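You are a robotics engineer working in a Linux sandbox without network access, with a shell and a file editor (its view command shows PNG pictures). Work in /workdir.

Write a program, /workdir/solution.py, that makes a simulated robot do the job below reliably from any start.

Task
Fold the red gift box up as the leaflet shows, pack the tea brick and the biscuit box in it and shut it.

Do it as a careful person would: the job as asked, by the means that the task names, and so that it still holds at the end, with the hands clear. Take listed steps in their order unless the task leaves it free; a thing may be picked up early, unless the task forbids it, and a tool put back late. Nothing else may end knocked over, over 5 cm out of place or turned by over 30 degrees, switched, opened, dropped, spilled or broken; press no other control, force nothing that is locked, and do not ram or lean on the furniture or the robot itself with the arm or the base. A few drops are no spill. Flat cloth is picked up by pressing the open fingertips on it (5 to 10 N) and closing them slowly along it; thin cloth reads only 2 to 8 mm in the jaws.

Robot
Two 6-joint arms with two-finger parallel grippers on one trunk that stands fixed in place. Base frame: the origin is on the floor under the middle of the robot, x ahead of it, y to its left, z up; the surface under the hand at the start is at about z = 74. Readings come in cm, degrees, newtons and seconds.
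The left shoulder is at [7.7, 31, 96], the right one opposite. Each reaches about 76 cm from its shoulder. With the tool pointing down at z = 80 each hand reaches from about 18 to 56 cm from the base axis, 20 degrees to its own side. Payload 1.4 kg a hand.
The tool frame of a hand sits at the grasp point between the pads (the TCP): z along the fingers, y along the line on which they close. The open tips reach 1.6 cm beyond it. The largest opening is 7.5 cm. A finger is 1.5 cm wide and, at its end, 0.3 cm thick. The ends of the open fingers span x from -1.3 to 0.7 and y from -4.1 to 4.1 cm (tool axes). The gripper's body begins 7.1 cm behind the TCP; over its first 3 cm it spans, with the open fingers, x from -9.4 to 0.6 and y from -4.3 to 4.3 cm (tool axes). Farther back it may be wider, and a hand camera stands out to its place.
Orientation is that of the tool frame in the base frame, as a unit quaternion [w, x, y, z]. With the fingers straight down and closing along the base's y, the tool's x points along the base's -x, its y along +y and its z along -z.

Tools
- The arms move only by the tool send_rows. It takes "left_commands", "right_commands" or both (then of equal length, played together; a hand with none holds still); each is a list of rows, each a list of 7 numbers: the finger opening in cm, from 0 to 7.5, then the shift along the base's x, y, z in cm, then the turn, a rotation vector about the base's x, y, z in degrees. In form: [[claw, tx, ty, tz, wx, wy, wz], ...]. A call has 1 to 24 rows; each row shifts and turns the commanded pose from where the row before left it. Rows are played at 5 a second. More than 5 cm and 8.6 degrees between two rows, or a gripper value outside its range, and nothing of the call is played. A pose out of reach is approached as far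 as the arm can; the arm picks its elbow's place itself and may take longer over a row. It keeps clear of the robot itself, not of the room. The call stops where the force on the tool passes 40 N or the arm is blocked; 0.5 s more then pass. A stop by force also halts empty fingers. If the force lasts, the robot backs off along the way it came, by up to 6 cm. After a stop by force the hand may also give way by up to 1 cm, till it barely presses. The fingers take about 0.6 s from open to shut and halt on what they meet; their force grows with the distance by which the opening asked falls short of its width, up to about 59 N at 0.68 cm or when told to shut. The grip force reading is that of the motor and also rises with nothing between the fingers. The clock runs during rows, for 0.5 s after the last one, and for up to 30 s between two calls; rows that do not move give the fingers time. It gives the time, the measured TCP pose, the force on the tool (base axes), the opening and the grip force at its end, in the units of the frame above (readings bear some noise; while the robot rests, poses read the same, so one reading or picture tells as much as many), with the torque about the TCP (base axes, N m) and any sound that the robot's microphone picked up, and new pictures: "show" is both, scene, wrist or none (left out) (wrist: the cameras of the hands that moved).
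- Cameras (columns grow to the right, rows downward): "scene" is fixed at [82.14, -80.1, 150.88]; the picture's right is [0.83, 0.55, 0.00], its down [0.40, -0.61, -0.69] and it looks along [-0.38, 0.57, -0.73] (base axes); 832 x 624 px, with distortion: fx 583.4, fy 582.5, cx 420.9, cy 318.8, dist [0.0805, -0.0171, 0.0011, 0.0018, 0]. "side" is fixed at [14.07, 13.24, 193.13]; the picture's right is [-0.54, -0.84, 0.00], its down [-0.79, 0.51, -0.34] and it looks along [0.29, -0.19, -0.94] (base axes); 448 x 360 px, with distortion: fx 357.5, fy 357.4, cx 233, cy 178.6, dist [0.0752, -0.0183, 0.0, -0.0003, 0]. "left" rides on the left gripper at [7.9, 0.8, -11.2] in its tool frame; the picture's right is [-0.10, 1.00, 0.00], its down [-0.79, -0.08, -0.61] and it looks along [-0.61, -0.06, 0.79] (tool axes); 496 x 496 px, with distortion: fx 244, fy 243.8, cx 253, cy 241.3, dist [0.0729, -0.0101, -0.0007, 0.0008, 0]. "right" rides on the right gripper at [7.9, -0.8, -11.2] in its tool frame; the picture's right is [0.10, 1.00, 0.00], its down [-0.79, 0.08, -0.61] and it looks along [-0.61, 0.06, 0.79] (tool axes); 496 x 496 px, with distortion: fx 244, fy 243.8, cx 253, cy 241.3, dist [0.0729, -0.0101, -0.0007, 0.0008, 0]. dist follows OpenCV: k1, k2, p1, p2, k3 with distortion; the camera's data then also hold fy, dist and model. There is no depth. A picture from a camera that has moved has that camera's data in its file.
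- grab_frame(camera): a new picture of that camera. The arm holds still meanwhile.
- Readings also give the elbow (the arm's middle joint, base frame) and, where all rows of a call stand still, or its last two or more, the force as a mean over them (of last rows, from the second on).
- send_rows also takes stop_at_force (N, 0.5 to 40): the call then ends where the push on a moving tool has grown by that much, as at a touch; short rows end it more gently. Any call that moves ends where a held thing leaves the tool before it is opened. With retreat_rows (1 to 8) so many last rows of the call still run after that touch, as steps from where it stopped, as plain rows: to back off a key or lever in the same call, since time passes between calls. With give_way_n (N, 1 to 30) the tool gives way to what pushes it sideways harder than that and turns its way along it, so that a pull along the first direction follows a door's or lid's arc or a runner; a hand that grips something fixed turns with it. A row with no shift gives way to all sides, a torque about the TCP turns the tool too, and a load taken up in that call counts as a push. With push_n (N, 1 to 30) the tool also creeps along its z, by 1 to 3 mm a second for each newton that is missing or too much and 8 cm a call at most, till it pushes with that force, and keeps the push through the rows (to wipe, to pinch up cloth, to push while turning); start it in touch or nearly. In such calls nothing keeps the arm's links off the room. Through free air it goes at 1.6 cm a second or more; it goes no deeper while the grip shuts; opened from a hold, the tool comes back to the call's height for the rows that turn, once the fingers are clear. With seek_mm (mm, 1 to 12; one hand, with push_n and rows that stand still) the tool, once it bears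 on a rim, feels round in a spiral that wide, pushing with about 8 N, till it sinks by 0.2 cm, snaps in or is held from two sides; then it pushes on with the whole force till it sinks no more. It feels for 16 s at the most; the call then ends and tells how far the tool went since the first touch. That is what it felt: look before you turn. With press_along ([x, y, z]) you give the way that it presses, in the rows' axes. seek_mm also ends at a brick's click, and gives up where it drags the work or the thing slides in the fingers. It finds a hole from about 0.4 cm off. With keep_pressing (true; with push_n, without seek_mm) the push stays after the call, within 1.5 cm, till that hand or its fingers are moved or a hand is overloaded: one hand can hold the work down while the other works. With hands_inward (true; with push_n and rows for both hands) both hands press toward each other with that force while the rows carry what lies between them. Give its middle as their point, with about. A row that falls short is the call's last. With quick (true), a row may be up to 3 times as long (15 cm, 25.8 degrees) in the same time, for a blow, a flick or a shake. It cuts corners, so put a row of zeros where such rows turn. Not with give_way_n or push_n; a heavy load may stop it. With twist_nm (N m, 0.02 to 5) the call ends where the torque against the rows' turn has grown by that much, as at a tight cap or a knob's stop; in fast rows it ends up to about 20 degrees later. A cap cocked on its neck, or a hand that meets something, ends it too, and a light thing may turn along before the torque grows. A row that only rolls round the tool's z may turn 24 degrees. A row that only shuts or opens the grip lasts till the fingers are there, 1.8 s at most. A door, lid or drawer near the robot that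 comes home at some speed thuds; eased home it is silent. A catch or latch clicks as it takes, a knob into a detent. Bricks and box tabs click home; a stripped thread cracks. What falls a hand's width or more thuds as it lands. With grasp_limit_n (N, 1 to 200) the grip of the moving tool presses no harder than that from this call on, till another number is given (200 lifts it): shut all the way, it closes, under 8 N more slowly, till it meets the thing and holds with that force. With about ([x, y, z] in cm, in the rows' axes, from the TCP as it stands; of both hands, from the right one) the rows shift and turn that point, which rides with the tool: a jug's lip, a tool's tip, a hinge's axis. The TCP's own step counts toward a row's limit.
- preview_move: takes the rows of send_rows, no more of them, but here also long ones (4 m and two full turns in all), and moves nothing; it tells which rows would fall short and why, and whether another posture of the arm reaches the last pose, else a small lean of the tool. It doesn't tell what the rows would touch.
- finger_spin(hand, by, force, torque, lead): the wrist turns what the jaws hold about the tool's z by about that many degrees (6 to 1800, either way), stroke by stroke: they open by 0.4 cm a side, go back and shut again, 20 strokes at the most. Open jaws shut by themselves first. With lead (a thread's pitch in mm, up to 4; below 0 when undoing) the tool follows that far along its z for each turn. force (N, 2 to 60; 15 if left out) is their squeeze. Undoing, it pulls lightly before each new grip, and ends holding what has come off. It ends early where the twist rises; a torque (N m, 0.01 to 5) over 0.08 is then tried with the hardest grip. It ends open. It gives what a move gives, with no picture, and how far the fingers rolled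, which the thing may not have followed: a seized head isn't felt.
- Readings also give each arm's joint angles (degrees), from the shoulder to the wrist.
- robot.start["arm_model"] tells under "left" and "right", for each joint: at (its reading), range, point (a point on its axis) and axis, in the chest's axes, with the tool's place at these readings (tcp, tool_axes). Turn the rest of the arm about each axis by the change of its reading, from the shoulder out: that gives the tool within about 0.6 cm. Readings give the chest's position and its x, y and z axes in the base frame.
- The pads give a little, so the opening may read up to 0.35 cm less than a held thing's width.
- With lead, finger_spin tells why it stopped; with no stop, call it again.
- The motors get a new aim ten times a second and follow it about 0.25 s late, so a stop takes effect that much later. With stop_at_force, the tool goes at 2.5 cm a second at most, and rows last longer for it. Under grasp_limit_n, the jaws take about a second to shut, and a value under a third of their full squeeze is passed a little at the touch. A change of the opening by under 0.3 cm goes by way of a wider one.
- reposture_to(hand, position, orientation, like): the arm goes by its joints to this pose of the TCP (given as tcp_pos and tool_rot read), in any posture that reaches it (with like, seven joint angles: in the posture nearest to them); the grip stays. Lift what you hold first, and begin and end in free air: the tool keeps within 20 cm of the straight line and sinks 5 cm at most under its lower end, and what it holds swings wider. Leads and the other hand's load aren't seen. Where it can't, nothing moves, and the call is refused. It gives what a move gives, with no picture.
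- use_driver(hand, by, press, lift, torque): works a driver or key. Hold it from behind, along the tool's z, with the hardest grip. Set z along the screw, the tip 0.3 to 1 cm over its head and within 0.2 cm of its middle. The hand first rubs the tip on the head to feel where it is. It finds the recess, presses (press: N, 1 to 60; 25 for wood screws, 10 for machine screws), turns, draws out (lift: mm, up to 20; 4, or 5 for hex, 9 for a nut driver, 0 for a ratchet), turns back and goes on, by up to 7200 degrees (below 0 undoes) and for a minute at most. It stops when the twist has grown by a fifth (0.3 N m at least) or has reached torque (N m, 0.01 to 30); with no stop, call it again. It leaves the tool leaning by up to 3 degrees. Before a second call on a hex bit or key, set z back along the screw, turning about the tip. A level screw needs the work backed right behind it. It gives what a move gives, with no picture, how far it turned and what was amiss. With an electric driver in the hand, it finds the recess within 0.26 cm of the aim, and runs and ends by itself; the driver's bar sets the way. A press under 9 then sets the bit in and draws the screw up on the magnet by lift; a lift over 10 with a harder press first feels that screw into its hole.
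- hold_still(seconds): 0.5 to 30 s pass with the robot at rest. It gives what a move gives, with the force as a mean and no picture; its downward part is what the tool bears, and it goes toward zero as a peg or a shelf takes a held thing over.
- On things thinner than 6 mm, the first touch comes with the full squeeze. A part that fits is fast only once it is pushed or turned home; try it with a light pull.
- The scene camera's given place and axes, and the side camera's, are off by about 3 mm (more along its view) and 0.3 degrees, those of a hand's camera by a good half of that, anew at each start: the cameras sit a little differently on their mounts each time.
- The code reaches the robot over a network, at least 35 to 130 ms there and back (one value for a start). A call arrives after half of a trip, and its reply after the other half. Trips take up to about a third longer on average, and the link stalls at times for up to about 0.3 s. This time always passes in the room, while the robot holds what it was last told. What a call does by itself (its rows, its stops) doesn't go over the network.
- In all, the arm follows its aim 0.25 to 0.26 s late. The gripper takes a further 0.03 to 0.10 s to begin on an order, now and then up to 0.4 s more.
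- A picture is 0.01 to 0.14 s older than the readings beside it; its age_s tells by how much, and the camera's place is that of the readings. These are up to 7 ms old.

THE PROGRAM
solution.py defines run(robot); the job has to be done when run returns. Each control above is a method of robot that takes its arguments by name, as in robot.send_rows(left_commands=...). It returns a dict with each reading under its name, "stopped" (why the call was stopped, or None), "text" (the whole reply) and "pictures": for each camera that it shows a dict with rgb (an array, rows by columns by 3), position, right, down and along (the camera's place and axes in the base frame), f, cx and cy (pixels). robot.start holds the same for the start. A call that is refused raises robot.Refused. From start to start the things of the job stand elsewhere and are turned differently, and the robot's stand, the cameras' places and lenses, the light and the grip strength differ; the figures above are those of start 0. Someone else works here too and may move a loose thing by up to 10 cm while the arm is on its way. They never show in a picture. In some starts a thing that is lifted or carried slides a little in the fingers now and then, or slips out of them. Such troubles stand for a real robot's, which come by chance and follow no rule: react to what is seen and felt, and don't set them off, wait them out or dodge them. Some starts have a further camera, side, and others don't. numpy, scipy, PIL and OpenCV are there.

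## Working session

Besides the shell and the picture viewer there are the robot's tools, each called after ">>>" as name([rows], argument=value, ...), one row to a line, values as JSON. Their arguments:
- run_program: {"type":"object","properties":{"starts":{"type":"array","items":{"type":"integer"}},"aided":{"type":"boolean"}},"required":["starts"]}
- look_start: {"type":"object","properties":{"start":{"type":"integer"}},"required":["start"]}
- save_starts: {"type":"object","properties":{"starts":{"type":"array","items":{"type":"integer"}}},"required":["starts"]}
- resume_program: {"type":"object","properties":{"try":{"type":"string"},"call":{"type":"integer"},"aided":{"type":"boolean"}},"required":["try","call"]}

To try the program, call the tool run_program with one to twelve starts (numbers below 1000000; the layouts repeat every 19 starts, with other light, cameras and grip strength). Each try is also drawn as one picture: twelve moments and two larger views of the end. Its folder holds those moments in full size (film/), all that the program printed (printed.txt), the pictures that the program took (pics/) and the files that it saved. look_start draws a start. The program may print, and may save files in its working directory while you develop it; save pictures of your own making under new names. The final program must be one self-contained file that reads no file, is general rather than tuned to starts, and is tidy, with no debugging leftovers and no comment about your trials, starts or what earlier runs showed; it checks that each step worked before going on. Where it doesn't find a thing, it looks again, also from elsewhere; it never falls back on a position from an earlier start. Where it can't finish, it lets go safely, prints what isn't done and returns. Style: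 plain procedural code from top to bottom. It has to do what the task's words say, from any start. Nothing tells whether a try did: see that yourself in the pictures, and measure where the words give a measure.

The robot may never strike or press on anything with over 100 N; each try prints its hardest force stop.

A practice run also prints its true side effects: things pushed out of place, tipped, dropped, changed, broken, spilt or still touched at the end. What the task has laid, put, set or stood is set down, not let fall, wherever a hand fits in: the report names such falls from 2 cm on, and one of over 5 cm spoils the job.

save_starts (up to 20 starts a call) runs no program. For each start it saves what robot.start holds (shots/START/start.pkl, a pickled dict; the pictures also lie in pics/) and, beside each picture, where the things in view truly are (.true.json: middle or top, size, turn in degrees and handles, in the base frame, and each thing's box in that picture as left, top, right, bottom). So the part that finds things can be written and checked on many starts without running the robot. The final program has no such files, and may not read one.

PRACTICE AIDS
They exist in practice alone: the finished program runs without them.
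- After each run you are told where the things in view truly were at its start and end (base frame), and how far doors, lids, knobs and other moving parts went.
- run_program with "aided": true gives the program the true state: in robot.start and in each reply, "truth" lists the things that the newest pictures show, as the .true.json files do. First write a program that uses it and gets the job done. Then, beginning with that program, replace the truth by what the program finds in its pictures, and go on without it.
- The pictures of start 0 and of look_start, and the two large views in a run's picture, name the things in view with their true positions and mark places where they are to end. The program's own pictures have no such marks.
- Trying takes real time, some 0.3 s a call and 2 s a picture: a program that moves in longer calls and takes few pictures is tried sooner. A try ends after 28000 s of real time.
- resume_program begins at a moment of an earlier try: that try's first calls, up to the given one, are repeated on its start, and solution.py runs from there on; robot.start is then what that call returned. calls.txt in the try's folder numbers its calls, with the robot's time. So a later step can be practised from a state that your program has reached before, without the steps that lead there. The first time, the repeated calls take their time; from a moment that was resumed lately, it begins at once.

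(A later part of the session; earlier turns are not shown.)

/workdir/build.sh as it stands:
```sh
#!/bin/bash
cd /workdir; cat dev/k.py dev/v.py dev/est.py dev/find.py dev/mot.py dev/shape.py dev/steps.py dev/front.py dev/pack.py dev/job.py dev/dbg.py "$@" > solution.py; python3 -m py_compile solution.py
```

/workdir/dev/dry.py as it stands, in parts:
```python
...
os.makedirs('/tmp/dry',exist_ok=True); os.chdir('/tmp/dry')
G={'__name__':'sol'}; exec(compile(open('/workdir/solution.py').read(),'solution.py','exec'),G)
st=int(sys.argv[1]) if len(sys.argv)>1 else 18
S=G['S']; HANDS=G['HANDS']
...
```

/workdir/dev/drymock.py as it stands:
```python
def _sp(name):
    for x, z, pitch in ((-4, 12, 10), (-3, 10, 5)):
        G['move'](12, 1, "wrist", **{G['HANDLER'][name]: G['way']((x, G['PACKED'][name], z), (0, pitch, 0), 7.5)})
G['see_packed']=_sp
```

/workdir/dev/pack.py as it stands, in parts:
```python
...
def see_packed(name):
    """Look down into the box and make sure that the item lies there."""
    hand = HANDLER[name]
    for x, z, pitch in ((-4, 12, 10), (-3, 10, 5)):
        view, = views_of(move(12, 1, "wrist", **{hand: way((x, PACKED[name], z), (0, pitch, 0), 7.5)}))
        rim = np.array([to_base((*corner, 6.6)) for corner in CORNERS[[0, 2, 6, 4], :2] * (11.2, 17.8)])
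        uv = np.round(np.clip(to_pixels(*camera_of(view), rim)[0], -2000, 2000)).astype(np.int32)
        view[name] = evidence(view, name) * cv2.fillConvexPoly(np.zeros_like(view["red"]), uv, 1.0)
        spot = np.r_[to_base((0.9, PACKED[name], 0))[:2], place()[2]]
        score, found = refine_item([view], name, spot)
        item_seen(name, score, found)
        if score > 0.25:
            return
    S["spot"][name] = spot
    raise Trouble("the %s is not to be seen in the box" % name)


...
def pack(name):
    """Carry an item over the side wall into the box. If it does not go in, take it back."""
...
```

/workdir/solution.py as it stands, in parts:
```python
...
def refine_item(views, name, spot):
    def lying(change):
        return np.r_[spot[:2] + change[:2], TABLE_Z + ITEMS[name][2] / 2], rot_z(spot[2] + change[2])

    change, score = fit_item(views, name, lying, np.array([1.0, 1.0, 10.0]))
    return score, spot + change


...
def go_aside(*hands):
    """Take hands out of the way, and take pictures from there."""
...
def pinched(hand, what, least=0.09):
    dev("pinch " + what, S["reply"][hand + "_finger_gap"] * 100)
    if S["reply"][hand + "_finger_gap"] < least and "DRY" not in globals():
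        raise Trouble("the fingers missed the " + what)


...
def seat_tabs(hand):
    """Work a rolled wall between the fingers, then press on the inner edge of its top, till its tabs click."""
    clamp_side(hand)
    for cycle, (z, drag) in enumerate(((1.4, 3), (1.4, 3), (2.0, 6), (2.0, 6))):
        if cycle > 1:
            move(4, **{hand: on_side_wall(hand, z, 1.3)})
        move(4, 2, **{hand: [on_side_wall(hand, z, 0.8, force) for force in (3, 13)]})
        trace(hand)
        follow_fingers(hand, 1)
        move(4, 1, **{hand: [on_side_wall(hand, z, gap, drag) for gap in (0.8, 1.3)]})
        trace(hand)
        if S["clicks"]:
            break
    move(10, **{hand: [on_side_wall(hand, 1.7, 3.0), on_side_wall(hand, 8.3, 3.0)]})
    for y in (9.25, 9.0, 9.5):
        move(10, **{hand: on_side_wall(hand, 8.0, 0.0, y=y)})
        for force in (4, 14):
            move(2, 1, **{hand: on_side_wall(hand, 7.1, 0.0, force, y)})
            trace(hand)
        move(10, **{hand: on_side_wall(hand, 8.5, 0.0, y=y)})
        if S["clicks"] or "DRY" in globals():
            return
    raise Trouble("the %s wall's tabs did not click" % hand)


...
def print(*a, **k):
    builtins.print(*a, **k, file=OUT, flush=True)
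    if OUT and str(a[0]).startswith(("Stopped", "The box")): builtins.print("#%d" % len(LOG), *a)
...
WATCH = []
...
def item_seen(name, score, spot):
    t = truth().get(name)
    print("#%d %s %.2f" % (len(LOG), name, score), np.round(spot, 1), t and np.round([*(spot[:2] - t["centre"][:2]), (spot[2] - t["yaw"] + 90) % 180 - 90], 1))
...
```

```bash
cd /workdir; cat > dev/head.py <<'E'
"""Fold the red gift box, pack the tea brick and the biscuit box in it and shut it.

The blank is found in the pictures and slid to where both arms reach all round it. Card springs back by about
half, so each crease is first bent past its final angle. The side walls are then rolled in over the ears till
their tabs click, the goods are set on the floor of the box, and the lid goes down with its wings and tuck flap
inside. After each step the box's model is fitted to new pictures, and a step that did not work is done again.
Lengths are in cm, angles in degrees and forces in newtons.
"""
E
cat > tidy.py <<'E'
import ast, re, sys
src = "".join(open("/workdir/dev/%s.py" % f).read() for f in "head k v est find mot steps front pack job".split())
out = []
for line in src.split("\n"):
    if re.match(r"\s+(trace|dev|note|mark|eased|item_seen|item_at)\(.*\)$", line) or re.match(r"\s+WATCH\[:\]", line) or re.match(r"\s+seen\(\w+\)$", line):
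        continue
    line = re.sub(r"seen\((fit_views\(views\))\)", r"\1", line)
    line = line.replace(' and "DRY" not in globals()', "").replace(' or "DRY" in globals()', "")
    out.append(line)
text = "\n".join(out)
text = re.sub(r"\n+(# -{20,})", r"\n\n\n\1", text)
text = re.sub(r"\n{4,}", "\n\n\n", text).rstrip() + "\n"
tree = ast.parse(text)
names = [n.id for n in ast.walk(tree) if isinstance(n, ast.Name) and isinstance(n.ctx, ast.Load)]
import builtins
defined = {n.name for n in ast.walk(tree) if isinstance(n, (ast.FunctionDef, ast.ClassDef))} | {n.id for n in ast.walk(tree) if isinstance(n, ast.Name) and isinstance(n.ctx, ast.Store)}
args = {a.arg for n in ast.walk(tree) if isinstance(n, ast.arguments) for a in n.args + n.kwonlyargs + [x for x in (n.vararg, n.kwarg) if x]}
imports = {(a.asname or a.name) for n in ast.walk(tree) if isinstance(n, (ast.Import, ast.ImportFrom)) for a in n.names}
handlers = {n.name for n in ast.walk(tree) if isinstance(n, ast.ExceptHandler)}
print("unused:", sorted((defined | imports) - set(names) - {"run", "_"}))
print("undefined:", sorted(set(names) - defined - args - imports - handlers - set(dir(builtins))))
for f in [n for n in ast.walk(tree) if isinstance(n, ast.FunctionDef)]:
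    loads = {n.id for n in ast.walk(f) if isinstance(n, ast.Name) and isinstance(n.ctx, ast.Load)}
    stores = {n.id for n in ast.walk(f) if isinstance(n, ast.Name) and isinstance(n.ctx, ast.Store)} | {a.arg for a in f.args.args}
    if stores - loads - {"_"}: print("unused in", f.name, stores - loads - {"_"})
print("lines", text.count("\n"), "longest", max(map(len, text.split("\n"))))
open(sys.argv[1] if len(sys.argv) > 1 else "/workdir/solution.py", "w").write(text)
E
python3 tidy.py /tmp/final.py; awk 'length>125' /tmp/final.py | wc -l; cat dev/dry.py | head -80
```

```text
unused: ['found']
undefined: []
unused in see_packed {'found'}
lines 1905 longest 135
7
# kinematic dry run of solution.py: python3 dev/dry.py [start]
import cv2,sys,pickle,numpy as np,os,json,glob,io,contextlib
sys.path.insert(0,'/workdir/dev'); import common
os.makedirs('/tmp/dry',exist_ok=True); os.chdir('/tmp/dry')
G={'__name__':'sol'}; exec(compile(open('/workdir/solution.py').read(),'solution.py','exec'),G)
st=int(sys.argv[1]) if len(sys.argv)>1 else 18
S=G['S']; HANDS=G['HANDS']
names=['upper']*len(G['UPPER_ARM'])+['fore']*len(G['FOREARM'])+['wrist']*len(G['WRIST_BALLS'])+['grip']*len(G['GRIPPER'])+['finger']*200
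class Mock:
    class Refused(Exception): pass
    def __init__(s):
        s.start=common.load(st); s.start['truth']=list(common.truth(st).values()); s.n=0; s.cmd=None
    def hold_still(s,seconds):
        r=dict(S['reply']); r['time_s']+=seconds; return r
    def send_rows(s,show='none',**k):
        rows={h:np.array(k.get(h+'_commands',[])) for h in HANDS}; n=max(len(v) for v in rows.values())
        if s.cmd is None: s.cmd=AIM0
        w0=names.index('wrist')
        for i in range(n):
            B=[]
            for h in HANDS:
                p,t=s.cmd[h]
                if len(rows[h]): s.cmd[h]=p,t=p+rows[h][i,1:4],G['turned'](rows[h][i,4:])@t
                q=G['inverse'](h,p,t); B.append(G['arm_balls'](h,q,rows[h][i,0] if len(rows[h]) else S['gap'][h]))
                b=B[-1][w0:]; d=np.hypot(np.maximum(b[:,0]-16,0),np.maximum(b[:,2]-84,0))-b[:,3]
                if d.min()<2.2: W['CMDBEAM',SRC[0]]=min(W.get(('CMDBEAM',SRC[0]),(99,)),(round(d.min(),1),h,names[w0+d.argmin()],i))
                if G['joint_room'](q)<-1.5: W['CMDLIM',SRC[0]]=(-9,h,np.round(q))
            d=np.linalg.norm(B[0][:,None,:3]-B[1][None,:,:3],axis=2)-B[0][:,None,3]-B[1][None,:,3]
            u,v=np.unravel_index(d.argmin(),d.shape)
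            if d.min()<2.0: W['CMD',SRC[0]]=min(W.get(('CMD',SRC[0]),(99,)),(round(d.min(),1),names[u],names[v],i))
        s.n+=1; r=dict(S['reply']); r['pictures']={}; r['stopped']=None
        for h in HANDS:
            q=S['want'][h]; p,t=G['forward'](h,q); x,y,z,w=G['Rot'].from_matrix(t).as_quat()
            r[h+'_tcp_pos']=p; r[h+'_tool_rot']=[w,x,y,z]; r[h+'_joint angles']=np.insert(q,2,0); r[h+'_finger_gap']=S['gap'][h]
        r['time_s']+=0.6+0.2*len(k.get('left_commands',k.get('right_commands')))
        return r
play0=G['play']; W={}; SRC=['']; AIM0={}
def play(tracks,*a,**k):
    n=len(next(iter(tracks.values()))); worst=(99,); low=(99,); beam=(99,)
    for i in range(n):
        B=[]
        for h in HANDS:
            q,g=tracks[h][i][:2] if h in tracks else (S['want'][h],S['gap'][h])
            b=G['arm_balls'](h,q+G['joint_slack'](h,q,S['x']),g); R,t=G['arm_mount'](h,S['x']); b[:,:3]=b[:,:3]@R.T+t; B.append(b)
            z=b[:,2]-b[:,3]-74; j=z.argmin(); nf=names.index('finger')
            if sys._getframe(1).f_code.co_name=='swing' and h in tracks and z.min()<3: W['DIP',str(sys._getframe(2).f_lineno)]=(round(z.min(),1),h,i,n)
            j=z[:nf].argmin(); low=min(low,(round(z[j],1),h,names[j],i))
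            w=names.index('wrist'); d=np.hypot(np.maximum(b[w:,0]-16,0),np.maximum(b[w:,2]-84,0))-b[w:,3]; beam=min(beam,(round(d.min(),1),h,names[w+d.argmin()],i))
        d=np.linalg.norm(B[0][:,None,:3]-B[1][None,:,:3],axis=2)-B[0][:,None,3]-B[1][None,:,3]
        u,v=np.unravel_index(d.argmin(),d.shape); worst=min(worst,(round(d.min(),1),names[u],names[v],i))
    cards={}
    fr=G['panel_frames'](G['place'](),G['angles']())
    for h in tracks:
      for q,g,_ in tracks[h][::-3][:3]:
        b=true_balls(h,q,g); tcp,tool=G['true_chain'](h,q,S['x'])[2:]; far=np.nonzero(((b[:,:3]-tcp)@tool[:,2]<-1.5))[0]
        for nm,(R,t) in fr.items():
            loc=(b[far,:3]-t)@R; poly=np.array(G['PANELS'][nm][3],np.float32)
            for j in np.nonzero(abs(loc[:,2])<b[far,3]+1.5)[0]:
                o=max(0,-cv2.pointPolygonTest(poly,(float(loc[j,0]),float(loc[j,1])),True)); d=np.hypot(o,loc[j,2])-b[far[j],3]-.15
                if names[far[j]]=='finger' and nm.startswith(h) and any(w in nm for w in ('ear','outer','top','inner')): continue
                cards[nm]=min(cards.get(nm,(99,)),(round(d,1),h,names[far[j]],nm,round(G['angles']().get(nm,0))))
    card=min(cards.values(),default=(99,))
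    fr=sys._getframe(2)
    while fr.f_code.co_name in ('press','nudge','play2'): fr=fr.f_back
    line=fr.f_lineno; src=open('/workdir/solution.py').read().split('\n')[line-1].strip()[:70]
    SRC[0]=src
    if not AIM0: AIM0.update(S['aim'])
    for tag,v,lim in (('ARMS',worst,2.5),('TABLE',low,1.0),('BEAM',beam,3.0),('CARD',card,0.8)):
        if v[0]<lim: W[tag,src]=min(W.get((tag,src),(99,)),(*v,'of',n))
    return play0(tracks,*a,**k)
G['play']=play
HOLD=[]; press0=G['press']; play1=play
def press(hand,point,lean,force,*a,**k):
    press0(hand,point,lean,force,*a,**k); HOLD.append(dict(hand=hand,point=point,lean=lean,force=force,q=S['want'][hand].copy(),x=S['x'].copy(),B=[],fr=[G['panel_frames'](G['place'](),G['angles']())]))
def play2(tracks,*a,**k):
    if HOLD and np.allclose(HOLD[-1]['q'],S['want'][HOLD[-1]['hand']]) and HOLD[-1]['hand'] not in tracks:
        for h,tr in tracks.items():
            for q,g,f in tr[::-4]: HOLD[-1]['B'].append(true_balls(h,q,g))
        HOLD[-1]['fr'].append(G['panel_frames'](G['place'](),G['angles']()))
    return play1(tracks,*a,**k)
```

```bash
cd /workdir; python3 - <<'E'
s=open('dev/pack.py').read()
s=s.replace('''        score, found = refine_item([view], name, spot)
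        item_seen(name, score, found)
''','''        score = refine_item([view], name, spot)[0]
        item_seen(name, score, spot)
''')
open('dev/pack.py','w').write(s)
E
python3 tidy.py /tmp/final.py; ./build.sh; python3 dev/dry.py 12 2>&1 | tail -7
```

```text
unused: []
undefined: []
lines 1905 longest 135
dry calls 341 time 703
CARD 0.4 right grip right front ear 88 of 2 | press(other(hand), (-0.3, -5.2 * s), (0, 27, 9 * s), 15)
CARD 0.4 right grip right front ear 88 of 7 | move(14, **both(lambda h: [raised(h, 0), raised_to(h, 9.5)]))
BEAM 2.9 left grip 4 of 5 | move(8, **{hand: behind(low, out=1.6)})
EASED grip_ear 1066 left 1.9 (10, 72, 36, 87, 86, 10)
EASED grip_ear 1067 left 1.9 (10, 72, 36, 87, 86, 10)
```

>>> run_program(starts=[103,104,105,106,107,108,109,110,111,112,113,97], aided=true)

```text
start 103: the program ran to its end; ended at 765 s after 364 calls; force stops 0; side effects: none; picture: runs/070_start103/film.png
truly, at the start (base frame, cm): red gift box middle [43.5, 3.4, 74.1], turned -102.0 degrees; tea brick middle [53.3, 38.9, 75.0], turned 51.0 degrees; red gift box inside top [43.9, 3.3, 74.3], turned -102.0 degrees; biscuit box middle [63.0, -24.3, 74.9], turned -179.0 degrees; red gift box left front ear middle [37.1, 17.1, 74.1], turned to -0.0 degrees (shut 90.0, open 0.0); red gift box front wall middle [34.5, 5.2, 74.1], turned to 0.0 degrees (shut 90.0, open 0.0); red gift box left outer wall middle [46.1, 16.2, 74.1], turned to -0.0 degrees (shut 90.0, open 0.0); red gift box left wall top middle [46.9, 19.7, 74.1], turned to 0.0 degrees (shut 90.0, open 0.0); red gift box left inner wall middle [47.6, 23.1, 74.1], turned to 0.0 degrees (shut 90.0, open 0.0); red gift box right front ear middle [32.2, -6.7, 74.1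], turned to -0.0 degrees (shut 90.0, open 0.0); red gift box left back ear middle [54.8, 13.4, 74.1], turned to 0.0 degrees (shut 90.0, open 0.0); red gift box back wall middle [52.5, 1.5, 74.1], turned to -0.0 degrees (shut 90.0, open 0.0); red gift box right outer wall middle [40.8, -9.5, 74.1], turned to -0.0 degrees (shut 90.0, open 0.0); red gift box right wall top middle [40.1, -13.0, 74.1], turned to 0.0 degrees (shut 90.0, open 0.0); red gift box right inner wall middle [39.4, -16.4, 74.1], turned to 0.0 degrees (shut 90.0, open 0.0); red gift box right back ear middle [49.8, -10.3, 74.1], turned to 0.0 degrees (shut 90.0, open 0.0)
truly, at the end (base frame, cm): red gift box middle [37.4, 11.2, 74.1], turned -96.0 degrees; tea brick middle [38.9, 14.2, 75.3], turned -5.0 degrees; red gift box inside top [37.8, 11.1, 74.3], turned -96.0 degrees; biscuit box middle [37.5, 7.7, 75.2], turned 174.0 degrees; red gift box right wall top middle [36.5, 1.7, 80.7], turned to 85.3 degrees (shut 90.0, open 0.0); red gift box left wall top middle [38.4, 20.6, 80.7], turned to 88.7 degrees (shut 90.0, open 0.0); red gift box right outer wall middle [36.5, 1.4, 77.4], turned to 89.6 degrees (shut 90.0, open 0.0); red gift box right inner wall middle [36.5, 2.1, 77.5], turned to 94.1 degrees (shut 90.0, open 0.0); red gift box left front ear middle [35.1, 21.0, 77.3], turned to 89.5 degrees (shut 90.0, open 0.0); red gift box right front ear middle [33.2, 2.0, 77.3], turned to 89.5 degrees (shut 90.0, open 0.0); red gift box right back ear middle [40.1, 1.3, 77.5], turned to 89.5 degrees (shut 90.0, open 0.0); red gift box right lid wing middle [37.4, 2.7, 78.0], turned to 97.6 degrees (shut 90.0, open 0.0); red gift box left outer wall middle [38.4, 21.0, 77.4], turned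 to 89.6 degrees (shut 90.0, open 0.0); red gift box left inner wall middle [38.4, 20.3, 77.5], turned to 90.7 degrees (shut 90.0, open 0.0); red gift box left lid wing middle [39.1, 19.4, 78.0], turned to 97.6 degrees (shut 90.0, open 0.0); red gift box left back ear middle [42.0, 20.3, 77.5], turned to 89.5 degrees (shut 90.0, open 0.0)
truly, parts that move: red gift box left front ear turns from 90 (shut) to 0 (open) degrees: -0 at the start, -27.9 to 153 on the way, 89.5 at the end; red gift box front wall turns from 90 (shut) to 0 (open) degrees: 0 at the start, 0 to 146.8 on the way, 88.9 at the end; red gift box left outer wall turns from 90 (shut) to 0 (open) degrees: -0 at the start, -0.1 to 90.4 on the way, 89.6 at the end; red gift box left wall top turns from 90 (shut) to 0 (open) degrees: 0 at the start, 0 to 99.3 on the way, 88.7 at the end; red gift box left inner wall turns from 90 (shut) to 0 (open) degrees: 0 at the start, -0.1 to 109.3 on the way, 90.7 at the end; red gift box right front ear turns from 90 (shut) to 0 (open) degrees: -0 at the start, -27.9 to 152.5 on the way, 89.5 at the end; red gift box left back ear turns from 90 (shut) to 0 (open) degrees: 0 at the start, 0 to 172 on the way, 89.5 at the end; red gift box back wall turns from 90 (shut) to 0 (open) degrees: -0 at the start, -1.8 to 91.9 on the way, 84.3 at the end
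#364 The box is folded, packed and shut.

start 104: the program ran to its end; ended at 842 s after 433 calls; force stops 1, the hardest at 40 N; side effects: none; picture: runs/070_start104/film.png
truly, at the start (base frame, cm): red gift box middle [32.7, 11.3, 74.1], turned -129.0 degrees; tea brick middle [54.2, 36.8, 75.0], turned 102.0 degrees; red gift box inside top [33.0, 11.1, 74.3], turned -129.0 degrees; biscuit box middle [33.3, -18.0, 74.9], turned -103.0 degrees; red gift box right back ear middle [32.1, -3.8, 74.1], turned to 0.0 degrees (shut 90.0, open 0.0); red gift box right wall top middle [22.2, -1.7, 74.1], turned to 0.0 degrees (shut 90.0, open 0.0); red gift box right inner wall middle [20.0, -4.4, 74.1], turned to 0.0 degrees (shut 90.0, open 0.0); red gift box right outer wall middle [24.5, 1.1, 74.1], turned to -0.0 degrees (shut 90.0, open 0.0); red gift box right lid wing middle [39.9, -8.7, 74.1], turned to 0.0 degrees (shut 90.0, open 0.0); red gift box right front ear middle [18.0, 7.5, 74.1], turned to -0.0 degrees (shut 90.0, open 0.0); red gift box back wall middle [39.8, 5.6, 74.1], turned to -0.0 degrees (shut 90.0, open 0.0); red gift box lid middle [46.8, -0.1, 74.1], turned to -0.0 degrees (shut 90.0, open 0.0); red gift box front wall middle [25.6, 17.1, 74.1], turned to 0.0 degrees (shut 90.0, open 0.0); red gift box tuck flap middle [53.5, -5.5, 74.1], turned to -0.0 degrees (shut 90.0, open 0.0); red gift box left back ear middle [47.3, 15.1, 74.1], turned to 0.0 degrees (shut 90.0, open 0.0); red gift box left lid wing middle [53.8, 8.6, 74.1], turned to 0.0 degrees (shut 90.0, open 0.0)
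truly, at the end (base frame, cm): red gift box middle [38.5, 11.7, 74.1], turned -93.0 degrees; tea brick middle [39.8, 14.9, 75.3], turned 178.0 degrees; red gift box inside top [38.9, 11.7, 74.3], turned -93.0 degrees; biscuit box middle [38.8, 8.1, 75.2], turned 178.0 degrees; red gift box left wall top middle [39.0, 21.2, 80.7], turned to 81.3 degrees (shut 90.0, open 0.0); red gift box right wall top middle [38.0, 2.2, 80.7], turned to 82.5 degrees (shut 90.0, open 0.0); red gift box left front ear middle [35.6, 21.4, 77.3], turned to 89.5 degrees (shut 90.0, open 0.0); red gift box left outer wall middle [39.0, 21.5, 77.4], turned to 89.6 degrees (shut 90.0, open 0.0); red gift box right outer wall middle [38.0, 1.9, 77.4], turned to 89.6 degrees (shut 90.0, open 0.0); red gift box left inner wall middle [39.0, 20.8, 77.6], turned to 98.0 degrees (shut 90.0, open 0.0); red gift box right front ear middle [34.7, 2.4, 77.3], turned to 89.5 degrees (shut 90.0, open 0.0); red gift box right inner wall middle [38.0, 2.6, 77.5], turned to 96.8 degrees (shut 90.0, open 0.0); red gift box left lid wing middle [39.8, 20.0, 78.0], turned to 97.6 degrees (shut 90.0, open 0.0); red gift box right lid wing middle [39.0, 3.3, 78.0], turned to 97.3 degrees (shut 90.0, open 0.0); red gift box right back ear middle [41.6, 2.0, 77.5], turned to 89.8 degrees (shut 90.0, open 0.0); red gift box left back ear middle [42.6, 21.0, 77.5], turned to 89.6 degrees (shut 90.0, open 0.0)
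truly, parts that move: red gift box right back ear turns from 90 (shut) to 0 (open) degrees: 0 at the start, -0.3 to 172 on the way, 89.8 at the end; red gift box right wall top turns from 90 (shut) to 0 (open) degrees: 0 at the start, 0 to 99.4 on the way, 82.5 at the end; red gift box right inner wall turns from 90 (shut) to 0 (open) degrees: 0 at the start, 0 to 107.6 on the way, 96.8 at the end; red gift box right outer wall turns from 90 (shut) to 0 (open) degrees: -0 at the start, -0.1 to 90.7 on the way, 89.6 at the end; red gift box right lid wing turns from 90 (shut) to 0 (open) degrees: 0 at the start, 0 to 172 on the way, 97.3 at the end; red gift box right front ear turns from 90 (shut) to 0 (open) degrees: -0 at the start, -27.9 to 152.6 on the way, 89.5 at the end; red gift box back wall turns from 90 (shut) to 0 (open) degrees: -0 at the start, -0.4 to 92.3 on the way, 83.6 at the end; red gift box lid turns from 90 (shut) to 0 (open) degrees: -0 at the start, -5.2 to 98.7 on the way, 98.7 at the end
#433 The box is folded, packed and shut.

start 105: the program ran to its end; ended at 800 s after 377 calls; force stops 1, the hardest at 40 N; side effects: none; picture: runs/070_start105/film.png
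truly, at the start (base frame, cm): red gift box middle [30.7, 0.0, 74.1], turned -64.0 degrees; tea brick middle [58.8, 24.4, 75.0], turned -6.0 degrees; red gift box inside top [31.1, 0.2, 74.3], turned -64.0 degrees; biscuit box middle [46.7, -33.4, 74.9], turned 134.0 degrees; red gift box left inner wall middle [22.0, 18.3, 74.1], turned to 0.0 degrees (shut 90.0, open 0.0); red gift box left wall top middle [23.5, 15.1, 74.1], turned to 0.0 degrees (shut 90.0, open 0.0); red gift box left back ear middle [33.6, 14.9, 74.1], turned to 0.0 degrees (shut 90.0, open 0.0); red gift box left lid wing middle [42.3, 17.9, 74.1], turned to 0.0 degrees (shut 90.0, open 0.0); red gift box left outer wall middle [25.1, 11.9, 74.1], turned to -0.0 degrees (shut 90.0, open 0.0); red gift box right inner wall middle [39.5, -18.2, 74.1], turned to 0.0 degrees (shut 90.0, open 0.0); red gift box right front ear middle [27.8, -14.8, 74.1], turned to -0.0 degrees (shut 90.0, open 0.0); red gift box right wall top middle [37.9, -15.0, 74.1], turned to 0.0 degrees (shut 90.0, open 0.0); red gift box left front ear middle [17.3, 7.1, 74.1], turned to -0.0 degrees (shut 90.0, open 0.0)
truly, at the end (base frame, cm): red gift box middle [38.4, 10.8, 74.1], turned -94.0 degrees; tea brick middle [39.8, 13.9, 75.3], turned -4.0 degrees; red gift box inside top [38.8, 10.8, 74.3], turned -94.0 degrees; biscuit box middle [38.5, 7.2, 75.2], turned 176.0 degrees; red gift box left wall top middle [39.1, 20.3, 80.7], turned to 90.4 degrees (shut 90.0, open 0.0); red gift box right wall top middle [37.7, 1.3, 80.7], turned to 82.6 degrees (shut 90.0, open 0.0); red gift box left front ear middle [35.8, 20.6, 77.3], turned to 89.5 degrees (shut 90.0, open 0.0); red gift box left outer wall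 middle [39.1, 20.7, 77.4], turned to 89.6 degrees (shut 90.0, open 0.0); red gift box right outer wall middle [37.7, 1.0, 77.4], turned to 89.6 degrees (shut 90.0, open 0.0); red gift box left inner wall middle [39.1, 20.0, 77.4], turned to 89.0 degrees (shut 90.0, open 0.0); red gift box right front ear middle [34.4, 1.6, 77.3], turned to 89.5 degrees (shut 90.0, open 0.0); red gift box right inner wall middle [37.7, 1.7, 77.5], turned to 96.7 degrees (shut 90.0, open 0.0); red gift box left lid wing middle [39.8, 19.1, 78.0], turned to 97.9 degrees (shut 90.0, open 0.0); red gift box right lid wing middle [38.6, 2.4, 78.0], turned to 97.9 degrees (shut 90.0, open 0.0); red gift box right back ear middle [41.3, 1.1, 77.5], turned to 89.5 degrees (shut 90.0, open 0.0); red gift box left back ear middle [42.7, 20.1, 77.5], turned to 89.5 degrees (shut 90.0, open 0.0)
truly, parts that move: red gift box left inner wall turns from 90 (shut) to 0 (open) degrees: 0 at the start, 0 to 108.6 on the way, 89 at the end; red gift box left wall top turns from 90 (shut) to 0 (open) degrees: 0 at the start, 0 to 98.9 on the way, 90.4 at the end; red gift box left back ear turns from 90 (shut) to 0 (open) degrees: 0 at the start, 0 to 169.9 on the way, 89.5 at the end; red gift box left lid wing turns from 90 (shut) to 0 (open) degrees: 0 at the start, 0 to 172 on the way, 97.9 at the end; red gift box left outer wall turns from 90 (shut) to 0 (open) degrees: -0 at the start, -0.2 to 90.4 on the way, 89.6 at the end; red gift box right inner wall turns from 90 (shut) to 0 (open) degrees: 0 at the start, 0 to 109.7 on the way, 96.7 at the end; red gift box right front ear turns from 90 (shut) to 0 (open) degrees: -0 at the start, -20.4 to 152 on the way, 89.5 at the end; red gift box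 right wall top turns from 90 (shut) to 0 (open) degrees: 0 at the start, 0 to 98.7 on the way, 82.6 at the end
#377 The box is folded, packed and shut.

start 106: the program ran to its end; ended at 768 s after 369 calls; force stops 0; side effects: none; picture: runs/070_start106/film.png
truly, at the start (base frame, cm): red gift box middle [37.1, 5.5, 74.1], turned -77.0 degrees; tea brick middle [39.8, 43.6, 75.0], turned 19.0 degrees; red gift box inside top [37.5, 5.6, 74.3], turned -77.0 degrees; biscuit box middle [48.0, -23.2, 74.9], turned -136.0 degrees; red gift box left inner wall middle [32.4, 25.2, 74.1], turned to 0.0 degrees (shut 90.0, open 0.0); red gift box left wall top middle [33.2, 21.7, 74.1], turned to 0.0 degrees (shut 90.0, open 0.0); leaflet middle [70.4, -33.6, 87.3], turned -93.0 degrees; red gift box right inner wall middle [41.8, -14.2, 74.1], turned to 0.0 degrees (shut 90.0, open 0.0); red gift box left outer wall middle [34.1, 18.2, 74.1], turned to -0.0 degrees (shut 90.0, open 0.0); red gift box left front ear middle [25.5, 15.2, 74.1], turned to -0.0 degrees (shut 90.0, open 0.0); red gift box right wall top middle [40.9, -10.7, 74.1], turned to 0.0 degrees (shut 90.0, open 0.0); red gift box left back ear middle [43.1, 19.4, 74.1], turned to 0.0 degrees (shut 90.0, open 0.0); red gift box right front ear middle [31.1, -8.4, 74.1], turned to -0.0 degrees (shut 90.0, open 0.0); red gift box right outer wall middle [40.1, -7.3, 74.1], turned to -0.0 degrees (shut 90.0, open 0.0)
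truly, at the end (base frame, cm): red gift box middle [37.8, 11.0, 74.1], turned -93.0 degrees; tea brick middle [39.1, 14.0, 75.3], turned -3.0 degrees; red gift box inside top [38.2, 11.0, 74.3], turned -93.0 degrees; biscuit box middle [38.1, 7.4, 75.2], turned 177.0 degrees; red gift box left wall top middle [38.3, 20.5, 80.7], turned to 87.6 degrees (shut 90.0, open 0.0); red gift box right wall top middle [37.3, 1.5, 80.7], turned to 84.0 degrees (shut 90.0, open 0.0); red gift box left front ear middle [34.9, 20.7, 77.4], turned to 89.5 degrees (shut 90.0, open 0.0); red gift box left outer wall middle [38.3, 20.9, 77.4], turned to 89.5 degrees (shut 90.0, open 0.0); red gift box right outer wall middle [37.3, 1.2, 77.4], turned to 89.6 degrees (shut 90.0, open 0.0); red gift box left inner wall middle [38.3, 20.1, 77.5], turned to 91.7 degrees (shut 90.0, open 0.0); red gift box left lid wing middle [39.1, 19.3, 78.0], turned to 97.9 degrees (shut 90.0, open 0.0); red gift box right inner wall middle [37.3, 1.9, 77.5], turned to 95.3 degrees (shut 90.0, open 0.0); red gift box right front ear middle [33.9, 1.7, 77.4], turned to 89.5 degrees (shut 90.0, open 0.0); red gift box right lid wing middle [38.2, 2.6, 78.0], turned to 97.5 degrees (shut 90.0, open 0.0); red gift box right back ear middle [40.9, 1.3, 77.5], turned to 89.5 degrees (shut 90.0, open 0.0); red gift box left back ear middle [41.9, 20.3, 77.5], turned to 89.5 degrees (shut 90.0, open 0.0)
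truly, parts that move: red gift box left inner wall turns from 90 (shut) to 0 (open) degrees: 0 at the start, 0 to 109.3 on the way, 91.7 at the end; red gift box left wall top turns from 90 (shut) to 0 (open) degrees: 0 at the start, 0 to 99.3 on the way, 87.6 at the end; red gift box right inner wall turns from 90 (shut) to 0 (open) degrees: 0 at the start, 0 to 109.7 on the way, 95.3 at the end; red gift box left outer wall turns from 90 (shut) to 0 (open) degrees: -0 at the start, -0.1 to 90.4 on the way, 89.5 at the end; red gift box left front ear turns from 90 (shut) to 0 (open) degrees: -0 at the start, -24.1 to 152.7 on the way, 89.5 at the end; red gift box right wall top turns from 90 (shut) to 0 (open) degrees: 0 at the start, 0 to 99.2 on the way, 84 at the end; red gift box left back ear turns from 90 (shut) to 0 (open) degrees: 0 at the start, 0 to 170.8 on the way, 89.5 at the end; red gift box right front ear turns from 90 (shut) to 0 (open) degrees: -0 at the start, -24.1 to 152.9 on the way, 89.5 at the end
#369 The box is folded, packed and shut.

start 107: the program ran to its end; ended at 776 s after 367 calls; force stops 1, the hardest at 40 N; side effects: none; picture: runs/070_start107/film.png
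truly, at the start (base frame, cm): red gift box middle [44.4, 0.3, 74.1], turned -83.0 degrees; tea brick middle [68.8, 19.2, 75.0], turned 165.0 degrees; red gift box inside top [44.8, 0.3, 74.3], turned -83.0 degrees; biscuit box middle [52.6, -33.0, 74.9], turned 148.0 degrees; red gift box left front ear middle [34.0, 11.2, 74.1], turned to -0.0 degrees (shut 90.0, open 0.0); red gift box left outer wall middle [42.8, 13.3, 74.1], turned to -0.0 degrees (shut 90.0, open 0.0); red gift box left wall top middle [42.4, 16.9, 74.1], turned to 0.0 degrees (shut 90.0, open 0.0); red gift box left inner wall middle [42.0, 20.4, 74.1], turned to 0.0 degrees (shut 90.0, open 0.0); red gift box right front ear middle [36.9, -12.8, 74.1], turned to -0.0 degrees (shut 90.0, open 0.0); red gift box front wall middle [35.4, -0.8, 74.1], turned to 0.0 degrees (shut 90.0, open 0.0); red gift box left back ear middle [51.9, 13.4, 74.1], turned to 0.0 degrees (shut 90.0, open 0.0); red gift box right outer wall middle [46.0, -12.7, 74.1], turned to -0.0 degrees (shut 90.0, open 0.0); red gift box right wall top middle [46.4, -16.3, 74.1], turned to 0.0 degrees (shut 90.0, open 0.0); red gift box right inner wall middle [46.8, -19.8, 74.1], turned to 0.0 degrees (shut 90.0, open 0.0); red gift box back wall middle [53.5, 1.4, 74.1], turned to -0.0 degrees (shut 90.0, open 0.0); red gift box left lid wing middle [61.2, 13.5, 74.1], turned to 0.0 degrees (shut 90.0, open 0.0)
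truly, at the end (base frame, cm): red gift box middle [38.4, 10.7, 74.1], turned -96.0 degrees; tea brick middle [40.0, 13.7, 75.3], turned 175.0 degrees; red gift box inside top [38.8, 10.6, 74.3], turned -96.0 degrees; biscuit box middle [38.5, 6.8, 75.2], turned 174.0 degrees; red gift box left wall top middle [39.4, 20.1, 80.6], turned to 90.8 degrees (shut 90.0, open 0.0); red gift box right wall top middle [37.5, 1.2, 80.7], turned to 81.4 degrees (shut 90.0, open 0.0); red gift box left front ear middle [36.1, 20.5, 77.4], turned to 89.5 degrees (shut 90.0, open 0.0); red gift box left outer wall middle [39.5, 20.5, 77.4], turned to 89.6 degrees (shut 90.0, open 0.0); red gift box left inner wall middle [39.4, 19.7, 77.4], turned to 88.6 degrees (shut 90.0, open 0.0); red gift box right outer wall middle [37.4, 0.9, 77.4], turned to 89.6 degrees (shut 90.0, open 0.0); red gift box left lid wing middle [40.0, 18.9, 78.0], turned to 97.7 degrees (shut 90.0, open 0.0); red gift box right inner wall middle [37.5, 1.6, 77.6], turned to 97.9 degrees (shut 90.0, open 0.0); red gift box right front ear middle [34.1, 1.5, 77.4], turned to 89.5 degrees (shut 90.0, open 0.0); red gift box right lid wing middle [38.2, 2.3, 78.0], turned to 97.7 degrees (shut 90.0, open 0.0); red gift box right back ear middle [40.9, 0.8, 77.4], turned to 89.5 degrees (shut 90.0, open 0.0); red gift box left back ear middle [42.9, 19.8, 77.4], turned to 89.5 degrees (shut 90.0, open 0.0)
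truly, parts that move: red gift box left front ear turns from 90 (shut) to 0 (open) degrees: -0 at the start, -22.9 to 152.8 on the way, 89.5 at the end; red gift box left outer wall turns from 90 (shut) to 0 (open) degrees: -0 at the start, -0.1 to 90.4 on the way, 89.6 at the end; red gift box left wall top turns from 90 (shut) to 0 (open) degrees: 0 at the start, 0 to 91.9 on the way, 90.8 at the end; red gift box left inner wall turns from 90 (shut) to 0 (open) degrees: 0 at the start, 0 to 108.7 on the way, 88.6 at the end; red gift box right front ear turns from 90 (shut) to 0 (open) degrees: -0 at the start, -22.9 to 153 on the way, 89.5 at the end; red gift box front wall turns from 90 (shut) to 0 (open) degrees: 0 at the start, 0 to 144.7 on the way, 87.9 at the end; red gift box left back ear turns from 90 (shut) to 0 (open) degrees: 0 at the start, 0 to 171.2 on the way, 89.5 at the end; red gift box right outer wall turns from 90 (shut) to 0 (open) degrees: -0 at the start, -0.1 to 92.6 on the way, 89.6 at the end
#367 The box is folded, packed and shut.

start 108: the program ran to its end; ended at 744 s after 357 calls; force stops 0; side effects: none; picture: runs/070_start108/film.png
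truly, at the start (base frame, cm): red gift box middle [36.5, 3.6, 74.1], turned -63.0 degrees; tea brick middle [64.1, 23.3, 75.0], turned 131.0 degrees; red gift box inside top [36.8, 3.7, 74.3], turned -63.0 degrees; biscuit box middle [43.3, -32.0, 74.9], turned 141.0 degrees; red gift box right front ear middle [33.9, -11.3, 74.1], turned to -0.0 degrees (shut 90.0, open 0.0); red gift box right outer wall middle [42.4, -8.1, 74.1], turned to -0.0 degrees (shut 90.0, open 0.0); red gift box front wall middle [28.3, -0.6, 74.1], turned to 0.0 degrees (shut 90.0, open 0.0); red gift box right wall top middle [44.0, -11.3, 74.1], turned to 0.0 degrees (shut 90.0, open 0.0); red gift box right inner wall middle [45.6, -14.5, 74.1], turned to 0.0 degrees (shut 90.0, open 0.0); red gift box right back ear middle [50.0, -3.2, 74.1], turned to 0.0 degrees (shut 90.0, open 0.0); red gift box left inner wall middle [27.3, 21.6, 74.1], turned to 0.0 degrees (shut 90.0, open 0.0); red gift box left front ear middle [22.9, 10.3, 74.1], turned to -0.0 degrees (shut 90.0, open 0.0); red gift box back wall middle [44.6, 7.7, 74.1], turned to -0.0 degrees (shut 90.0, open 0.0); red gift box left lid wing middle [47.7, 21.7, 74.1], turned to 0.0 degrees (shut 90.0, open 0.0); red gift box left wall top middle [28.9, 18.4, 74.1], turned to 0.0 degrees (shut 90.0, open 0.0); red gift box left back ear middle [39.0, 18.4, 74.1], turned to 0.0 degrees (shut 90.0, open 0.0)
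truly, at the end (base frame, cm): red gift box middle [38.3, 11.2, 74.1], turned -97.0 degrees; tea brick middle [39.8, 14.0, 75.3], turned 172.0 degrees; biscuit box middle [38.1, 7.5, 75.2], turned 172.0 degrees; red gift box right wall top middle [37.1, 1.8, 80.7], turned to 86.2 degrees (shut 90.0, open 0.0); red gift box left wall top middle [39.5, 20.7, 80.6], turned to 91.5 degrees (shut 90.0, open 0.0); red gift box left front ear middle [36.3, 21.1, 77.3], turned to 89.5 degrees (shut 90.0, open 0.0); red gift box right outer wall middle [37.1, 1.5, 77.4], turned to 89.6 degrees (shut 90.0, open 0.0); red gift box left outer wall middle [39.6, 21.0, 77.4], turned to 89.6 degrees (shut 90.0, open 0.0); red gift box right inner wall middle [37.2, 2.2, 77.5], turned to 93.1 degrees (shut 90.0, open 0.0); red gift box right back ear middle [40.6, 1.3, 77.5], turned to 89.5 degrees (shut 90.0, open 0.0); red gift box left inner wall middle [39.5, 20.3, 77.4], turned to 87.8 degrees (shut 90.0, open 0.0); red gift box right lid wing middle [38.0, 2.8, 78.0], turned to 97.5 degrees (shut 90.0, open 0.0); red gift box right front ear middle [33.8, 2.2, 77.3], turned to 89.5 degrees (shut 90.0, open 0.0); red gift box left lid wing middle [40.1, 19.5, 78.0], turned to 97.6 degrees (shut 90.0, open 0.0); red gift box left back ear middle [43.0, 20.2, 77.5], turned to 89.5 degrees (shut 90.0, open 0.0); red gift box lid middle [39.0, 11.1, 80.4], turned to 97.2 degrees (shut 90.0, open 0.0)
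truly, parts that move: red gift box right front ear turns from 90 (shut) to 0 (open) degrees: -0 at the start, -17.9 to 152.3 on the way, 89.5 at the end; red gift box right outer wall turns from 90 (shut) to 0 (open) degrees: -0 at the start, -0.2 to 92.1 on the way, 89.6 at the end; red gift box front wall turns from 90 (shut) to 0 (open) degrees: 0 at the start, 0 to 142.9 on the way, 89.4 at the end; red gift box right wall top turns from 90 (shut) to 0 (open) degrees: 0 at the start, 0 to 98.7 on the way, 86.2 at the end; red gift box right inner wall turns from 90 (shut) to 0 (open) degrees: 0 at the start, 0 to 108.9 on the way, 93.1 at the end; red gift box right back ear turns from 90 (shut) to 0 (open) degrees: 0 at the start, 0 to 172 on the way, 89.5 at the end; red gift box left inner wall turns from 90 (shut) to 0 (open) degrees: 0 at the start, 0 to 99.4 on the way, 87.8 at the end; red gift box left front ear turns from 90 (shut) to 0 (open) degrees: -0 at the start, -17.9 to 152.5 on the way, 89.5 at the end
#357 The box is folded, packed and shut.

start 109: the program ran to its end; ended at 805 s after 388 calls; force stops 0; side effects: none; picture: runs/070_start109/film.png
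truly, at the start (base frame, cm): red gift box middle [40.0, 1.8, 74.1], turned -97.0 degrees; tea brick middle [53.2, 23.1, 75.0], turned -133.0 degrees; red gift box inside top [40.4, 1.7, 74.3], turned -97.0 degrees; biscuit box middle [48.5, -25.9, 74.9], turned 175.0 degrees; red gift box left inner wall middle [42.3, 21.9, 74.1], turned to 0.0 degrees (shut 90.0, open 0.0); red gift box right inner wall middle [37.7, -18.3, 74.1], turned to 0.0 degrees (shut 90.0, open 0.0); red gift box left wall top middle [41.9, 18.4, 74.1], turned to 0.0 degrees (shut 90.0, open 0.0); red gift box right wall top middle [38.1, -14.8, 74.1], turned to 0.0 degrees (shut 90.0, open 0.0); red gift box left front ear middle [32.4, 14.8, 74.1], turned to -0.0 degrees (shut 90.0, open 0.0); red gift box left outer wall middle [41.5, 14.8, 74.1], turned to -0.0 degrees (shut 90.0, open 0.0)
truly, at the end (base frame, cm): red gift box middle [38.8, 11.4, 74.1], turned -96.0 degrees; tea brick middle [40.0, 14.4, 75.3], turned 175.0 degrees; red gift box inside top [39.2, 11.3, 74.3], turned -96.0 degrees; biscuit box middle [38.7, 7.9, 75.2], turned 174.0 degrees; red gift box right wall top middle [37.8, 1.9, 80.7], turned to 90.4 degrees (shut 90.0, open 0.0); red gift box left wall top middle [39.7, 20.9, 80.6], turned to 93.6 degrees (shut 90.0, open 0.0); red gift box left front ear middle [36.4, 21.2, 77.3], turned to 89.5 degrees (shut 90.0, open 0.0); red gift box right outer wall middle [37.8, 1.6, 77.4], turned to 89.6 degrees (shut 90.0, open 0.0); red gift box left outer wall middle [39.7, 21.2, 77.4], turned to 89.6 degrees (shut 90.0, open 0.0); red gift box right inner wall middle [37.9, 2.3, 77.4], turned to 89.0 degrees (shut 90.0, open 0.0); red gift box right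 front ear middle [34.5, 2.2, 77.3], turned to 89.5 degrees (shut 90.0, open 0.0); red gift box right lid wing middle [38.6, 3.0, 78.0], turned to 98.0 degrees (shut 90.0, open 0.0); red gift box right back ear middle [41.3, 1.6, 77.4], turned to 89.5 degrees (shut 90.0, open 0.0); red gift box left inner wall middle [39.7, 20.5, 77.4], turned to 85.8 degrees (shut 90.0, open 0.0); red gift box left lid wing middle [40.2, 19.6, 78.0], turned to 97.9 degrees (shut 90.0, open 0.0); red gift box left back ear middle [43.2, 20.5, 77.4], turned to 89.5 degrees (shut 90.0, open 0.0)
truly, parts that move: red gift box left inner wall turns from 90 (shut) to 0 (open) degrees: 0 at the start, 0 to 101.3 on the way, 85.8 at the end; red gift box right inner wall turns from 90 (shut) to 0 (open) degrees: 0 at the start, 0 to 108.1 on the way, 89 at the end; red gift box left wall top turns from 90 (shut) to 0 (open) degrees: 0 at the start, 0 to 99.1 on the way, 93.6 at the end; red gift box right wall top turns from 90 (shut) to 0 (open) degrees: 0 at the start, 0 to 99.1 on the way, 90.4 at the end; red gift box left front ear turns from 90 (shut) to 0 (open) degrees: -0 at the start, -25 to 152.4 on the way, 89.5 at the end; red gift box left outer wall turns from 90 (shut) to 0 (open) degrees: -0 at the start, -0.1 to 90.4 on the way, 89.6 at the end; red gift box right outer wall turns from 90 (shut) to 0 (open) degrees: -0 at the start, -0.1 to 91.3 on the way, 89.6 at the end; red gift box right back ear turns from 90 (shut) to 0 (open) degrees: 0 at the start, -0.1 to 172 on the way, 89.5 at the end
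#388 The box is folded, packed and shut.

start 110: the program ran to its end; ended at 755 s after 371 calls; force stops 0; side effects: none; picture: runs/070_start110/film.png
truly, at the start (base frame, cm): red gift box middle [35.0, -0.3, 74.1], turned -92.0 degrees; tea brick middle [48.7, 19.1, 75.0], turned -80.0 degrees; red gift box inside top [35.4, -0.3, 74.3], turned -92.0 degrees; biscuit box middle [49.3, -28.4, 74.9], turned -14.0 degrees; red gift box left inner wall middle [35.6, 19.9, 74.1], turned to 0.0 degrees (shut 90.0, open 0.0); red gift box right inner wall middle [34.5, -20.5, 74.1], turned to 0.0 degrees (shut 90.0, open 0.0); red gift box left wall top middle [35.5, 16.4, 74.1], turned to 0.0 degrees (shut 90.0, open 0.0); red gift box right wall top middle [34.6, -17.0, 74.1], turned to 0.0 degrees (shut 90.0, open 0.0); red gift box right front ear middle [25.7, -12.2, 74.1], turned to -0.0 degrees (shut 90.0, open 0.0); red gift box right outer wall middle [34.7, -13.4, 74.1], turned to -0.0 degrees (shut 90.0, open 0.0); red gift box left outer wall middle [35.4, 12.8, 74.1], turned to -0.0 degrees (shut 90.0, open 0.0); red gift box left front ear middle [26.4, 12.1, 74.1], turned to -0.0 degrees (shut 90.0, open 0.0)
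truly, at the end (base frame, cm): red gift box middle [37.6, 11.9, 74.1], turned -93.0 degrees; tea brick middle [38.8, 15.0, 75.3], turned -3.0 degrees; red gift box inside top [38.0, 11.9, 74.3], turned -93.0 degrees; biscuit box middle [37.9, 8.3, 75.2], turned -2.0 degrees; red gift box left wall top middle [38.0, 21.5, 80.6], turned to 91.2 degrees (shut 90.0, open 0.0); red gift box right wall top middle [37.1, 2.4, 80.7], turned to 87.3 degrees (shut 90.0, open 0.0); red gift box left front ear middle [34.7, 21.6, 77.3], turned to 89.5 degrees (shut 90.0, open 0.0); red gift box left outer wall middle [38.0, 21.8, 77.4], turned to 89.6 degrees (shut 90.0, open 0.0); red gift box right outer wall middle [37.1, 2.1, 77.4], turned to 89.6 degrees (shut 90.0, open 0.0); red gift box left inner wall middle [38.0, 21.1, 77.4], turned to 88.2 degrees (shut 90.0, open 0.0); red gift box left lid wing middle [38.7, 20.3, 78.0], turned to 97.3 degrees (shut 90.0, open 0.0); red gift box right front ear middle [33.8, 2.6, 77.3], turned to 89.5 degrees (shut 90.0, open 0.0); red gift box right inner wall middle [37.1, 2.8, 77.5], turned to 92.1 degrees (shut 90.0, open 0.0); red gift box right lid wing middle [37.9, 3.5, 78.0], turned to 97.4 degrees (shut 90.0, open 0.0); red gift box right back ear middle [40.6, 2.3, 77.5], turned to 89.5 degrees (shut 90.0, open 0.0); red gift box left back ear middle [41.5, 21.3, 77.5], turned to 89.5 degrees (shut 90.0, open 0.0)
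truly, parts that move: red gift box left inner wall turns from 90 (shut) to 0 (open) degrees: 0 at the start, 0 to 109.4 on the way, 88.2 at the end; red gift box right inner wall turns from 90 (shut) to 0 (open) degrees: 0 at the start, 0 to 110.5 on the way, 92.1 at the end; red gift box left wall top turns from 90 (shut) to 0 (open) degrees: 0 at the start, 0 to 99.3 on the way, 91.2 at the end; red gift box right wall top turns from 90 (shut) to 0 (open) degrees: 0 at the start, 0 to 99.2 on the way, 87.3 at the end; red gift box right front ear turns from 90 (shut) to 0 (open) degrees: -0 at the start, -26.1 to 153.2 on the way, 89.5 at the end; red gift box right outer wall turns from 90 (shut) to 0 (open) degrees: -0 at the start, -0.1 to 90.6 on the way, 89.6 at the end; red gift box left outer wall turns from 90 (shut) to 0 (open) degrees: -0 at the start, -0.1 to 90.4 on the way, 89.6 at the end; red gift box left front ear turns from 90 (shut) to 0 (open) degrees: -0 at the start, -26.1 to 153.4 on the way, 89.5 at the end
#371 The box is folded, packed and shut.

start 111: the program ran to its end; ended at 779 s after 374 calls; force stops 0; side effects: none; picture: runs/070_start111/film.png
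truly, at the start (base frame, cm): red gift box middle [35.0, -1.1, 74.1], turned -78.0 degrees; tea brick middle [60.4, 24.1, 75.0], turned 52.0 degrees; red gift box inside top [35.4, -1.0, 74.3], turned -78.0 degrees; biscuit box middle [55.7, -26.5, 74.9], turned -47.0 degrees; red gift box right inner wall middle [39.1, -20.9, 74.1], turned to 0.0 degrees (shut 90.0, open 0.0); red gift box left inner wall middle [30.8, 18.7, 74.1], turned to 0.0 degrees (shut 90.0, open 0.0); red gift box right wall top middle [38.4, -17.4, 74.1], turned to 0.0 degrees (shut 90.0, open 0.0); red gift box right front ear middle [28.6, -14.8, 74.1], turned to -0.0 degrees (shut 90.0, open 0.0); red gift box left wall top middle [31.6, 15.2, 74.1], turned to 0.0 degrees (shut 90.0, open 0.0); red gift box right outer wall middle [37.6, -13.9, 74.1], turned to -0.0 degrees (shut 90.0, open 0.0); red gift box left back ear middle [41.3, 12.6, 74.1], turned to 0.0 degrees (shut 90.0, open 0.0)
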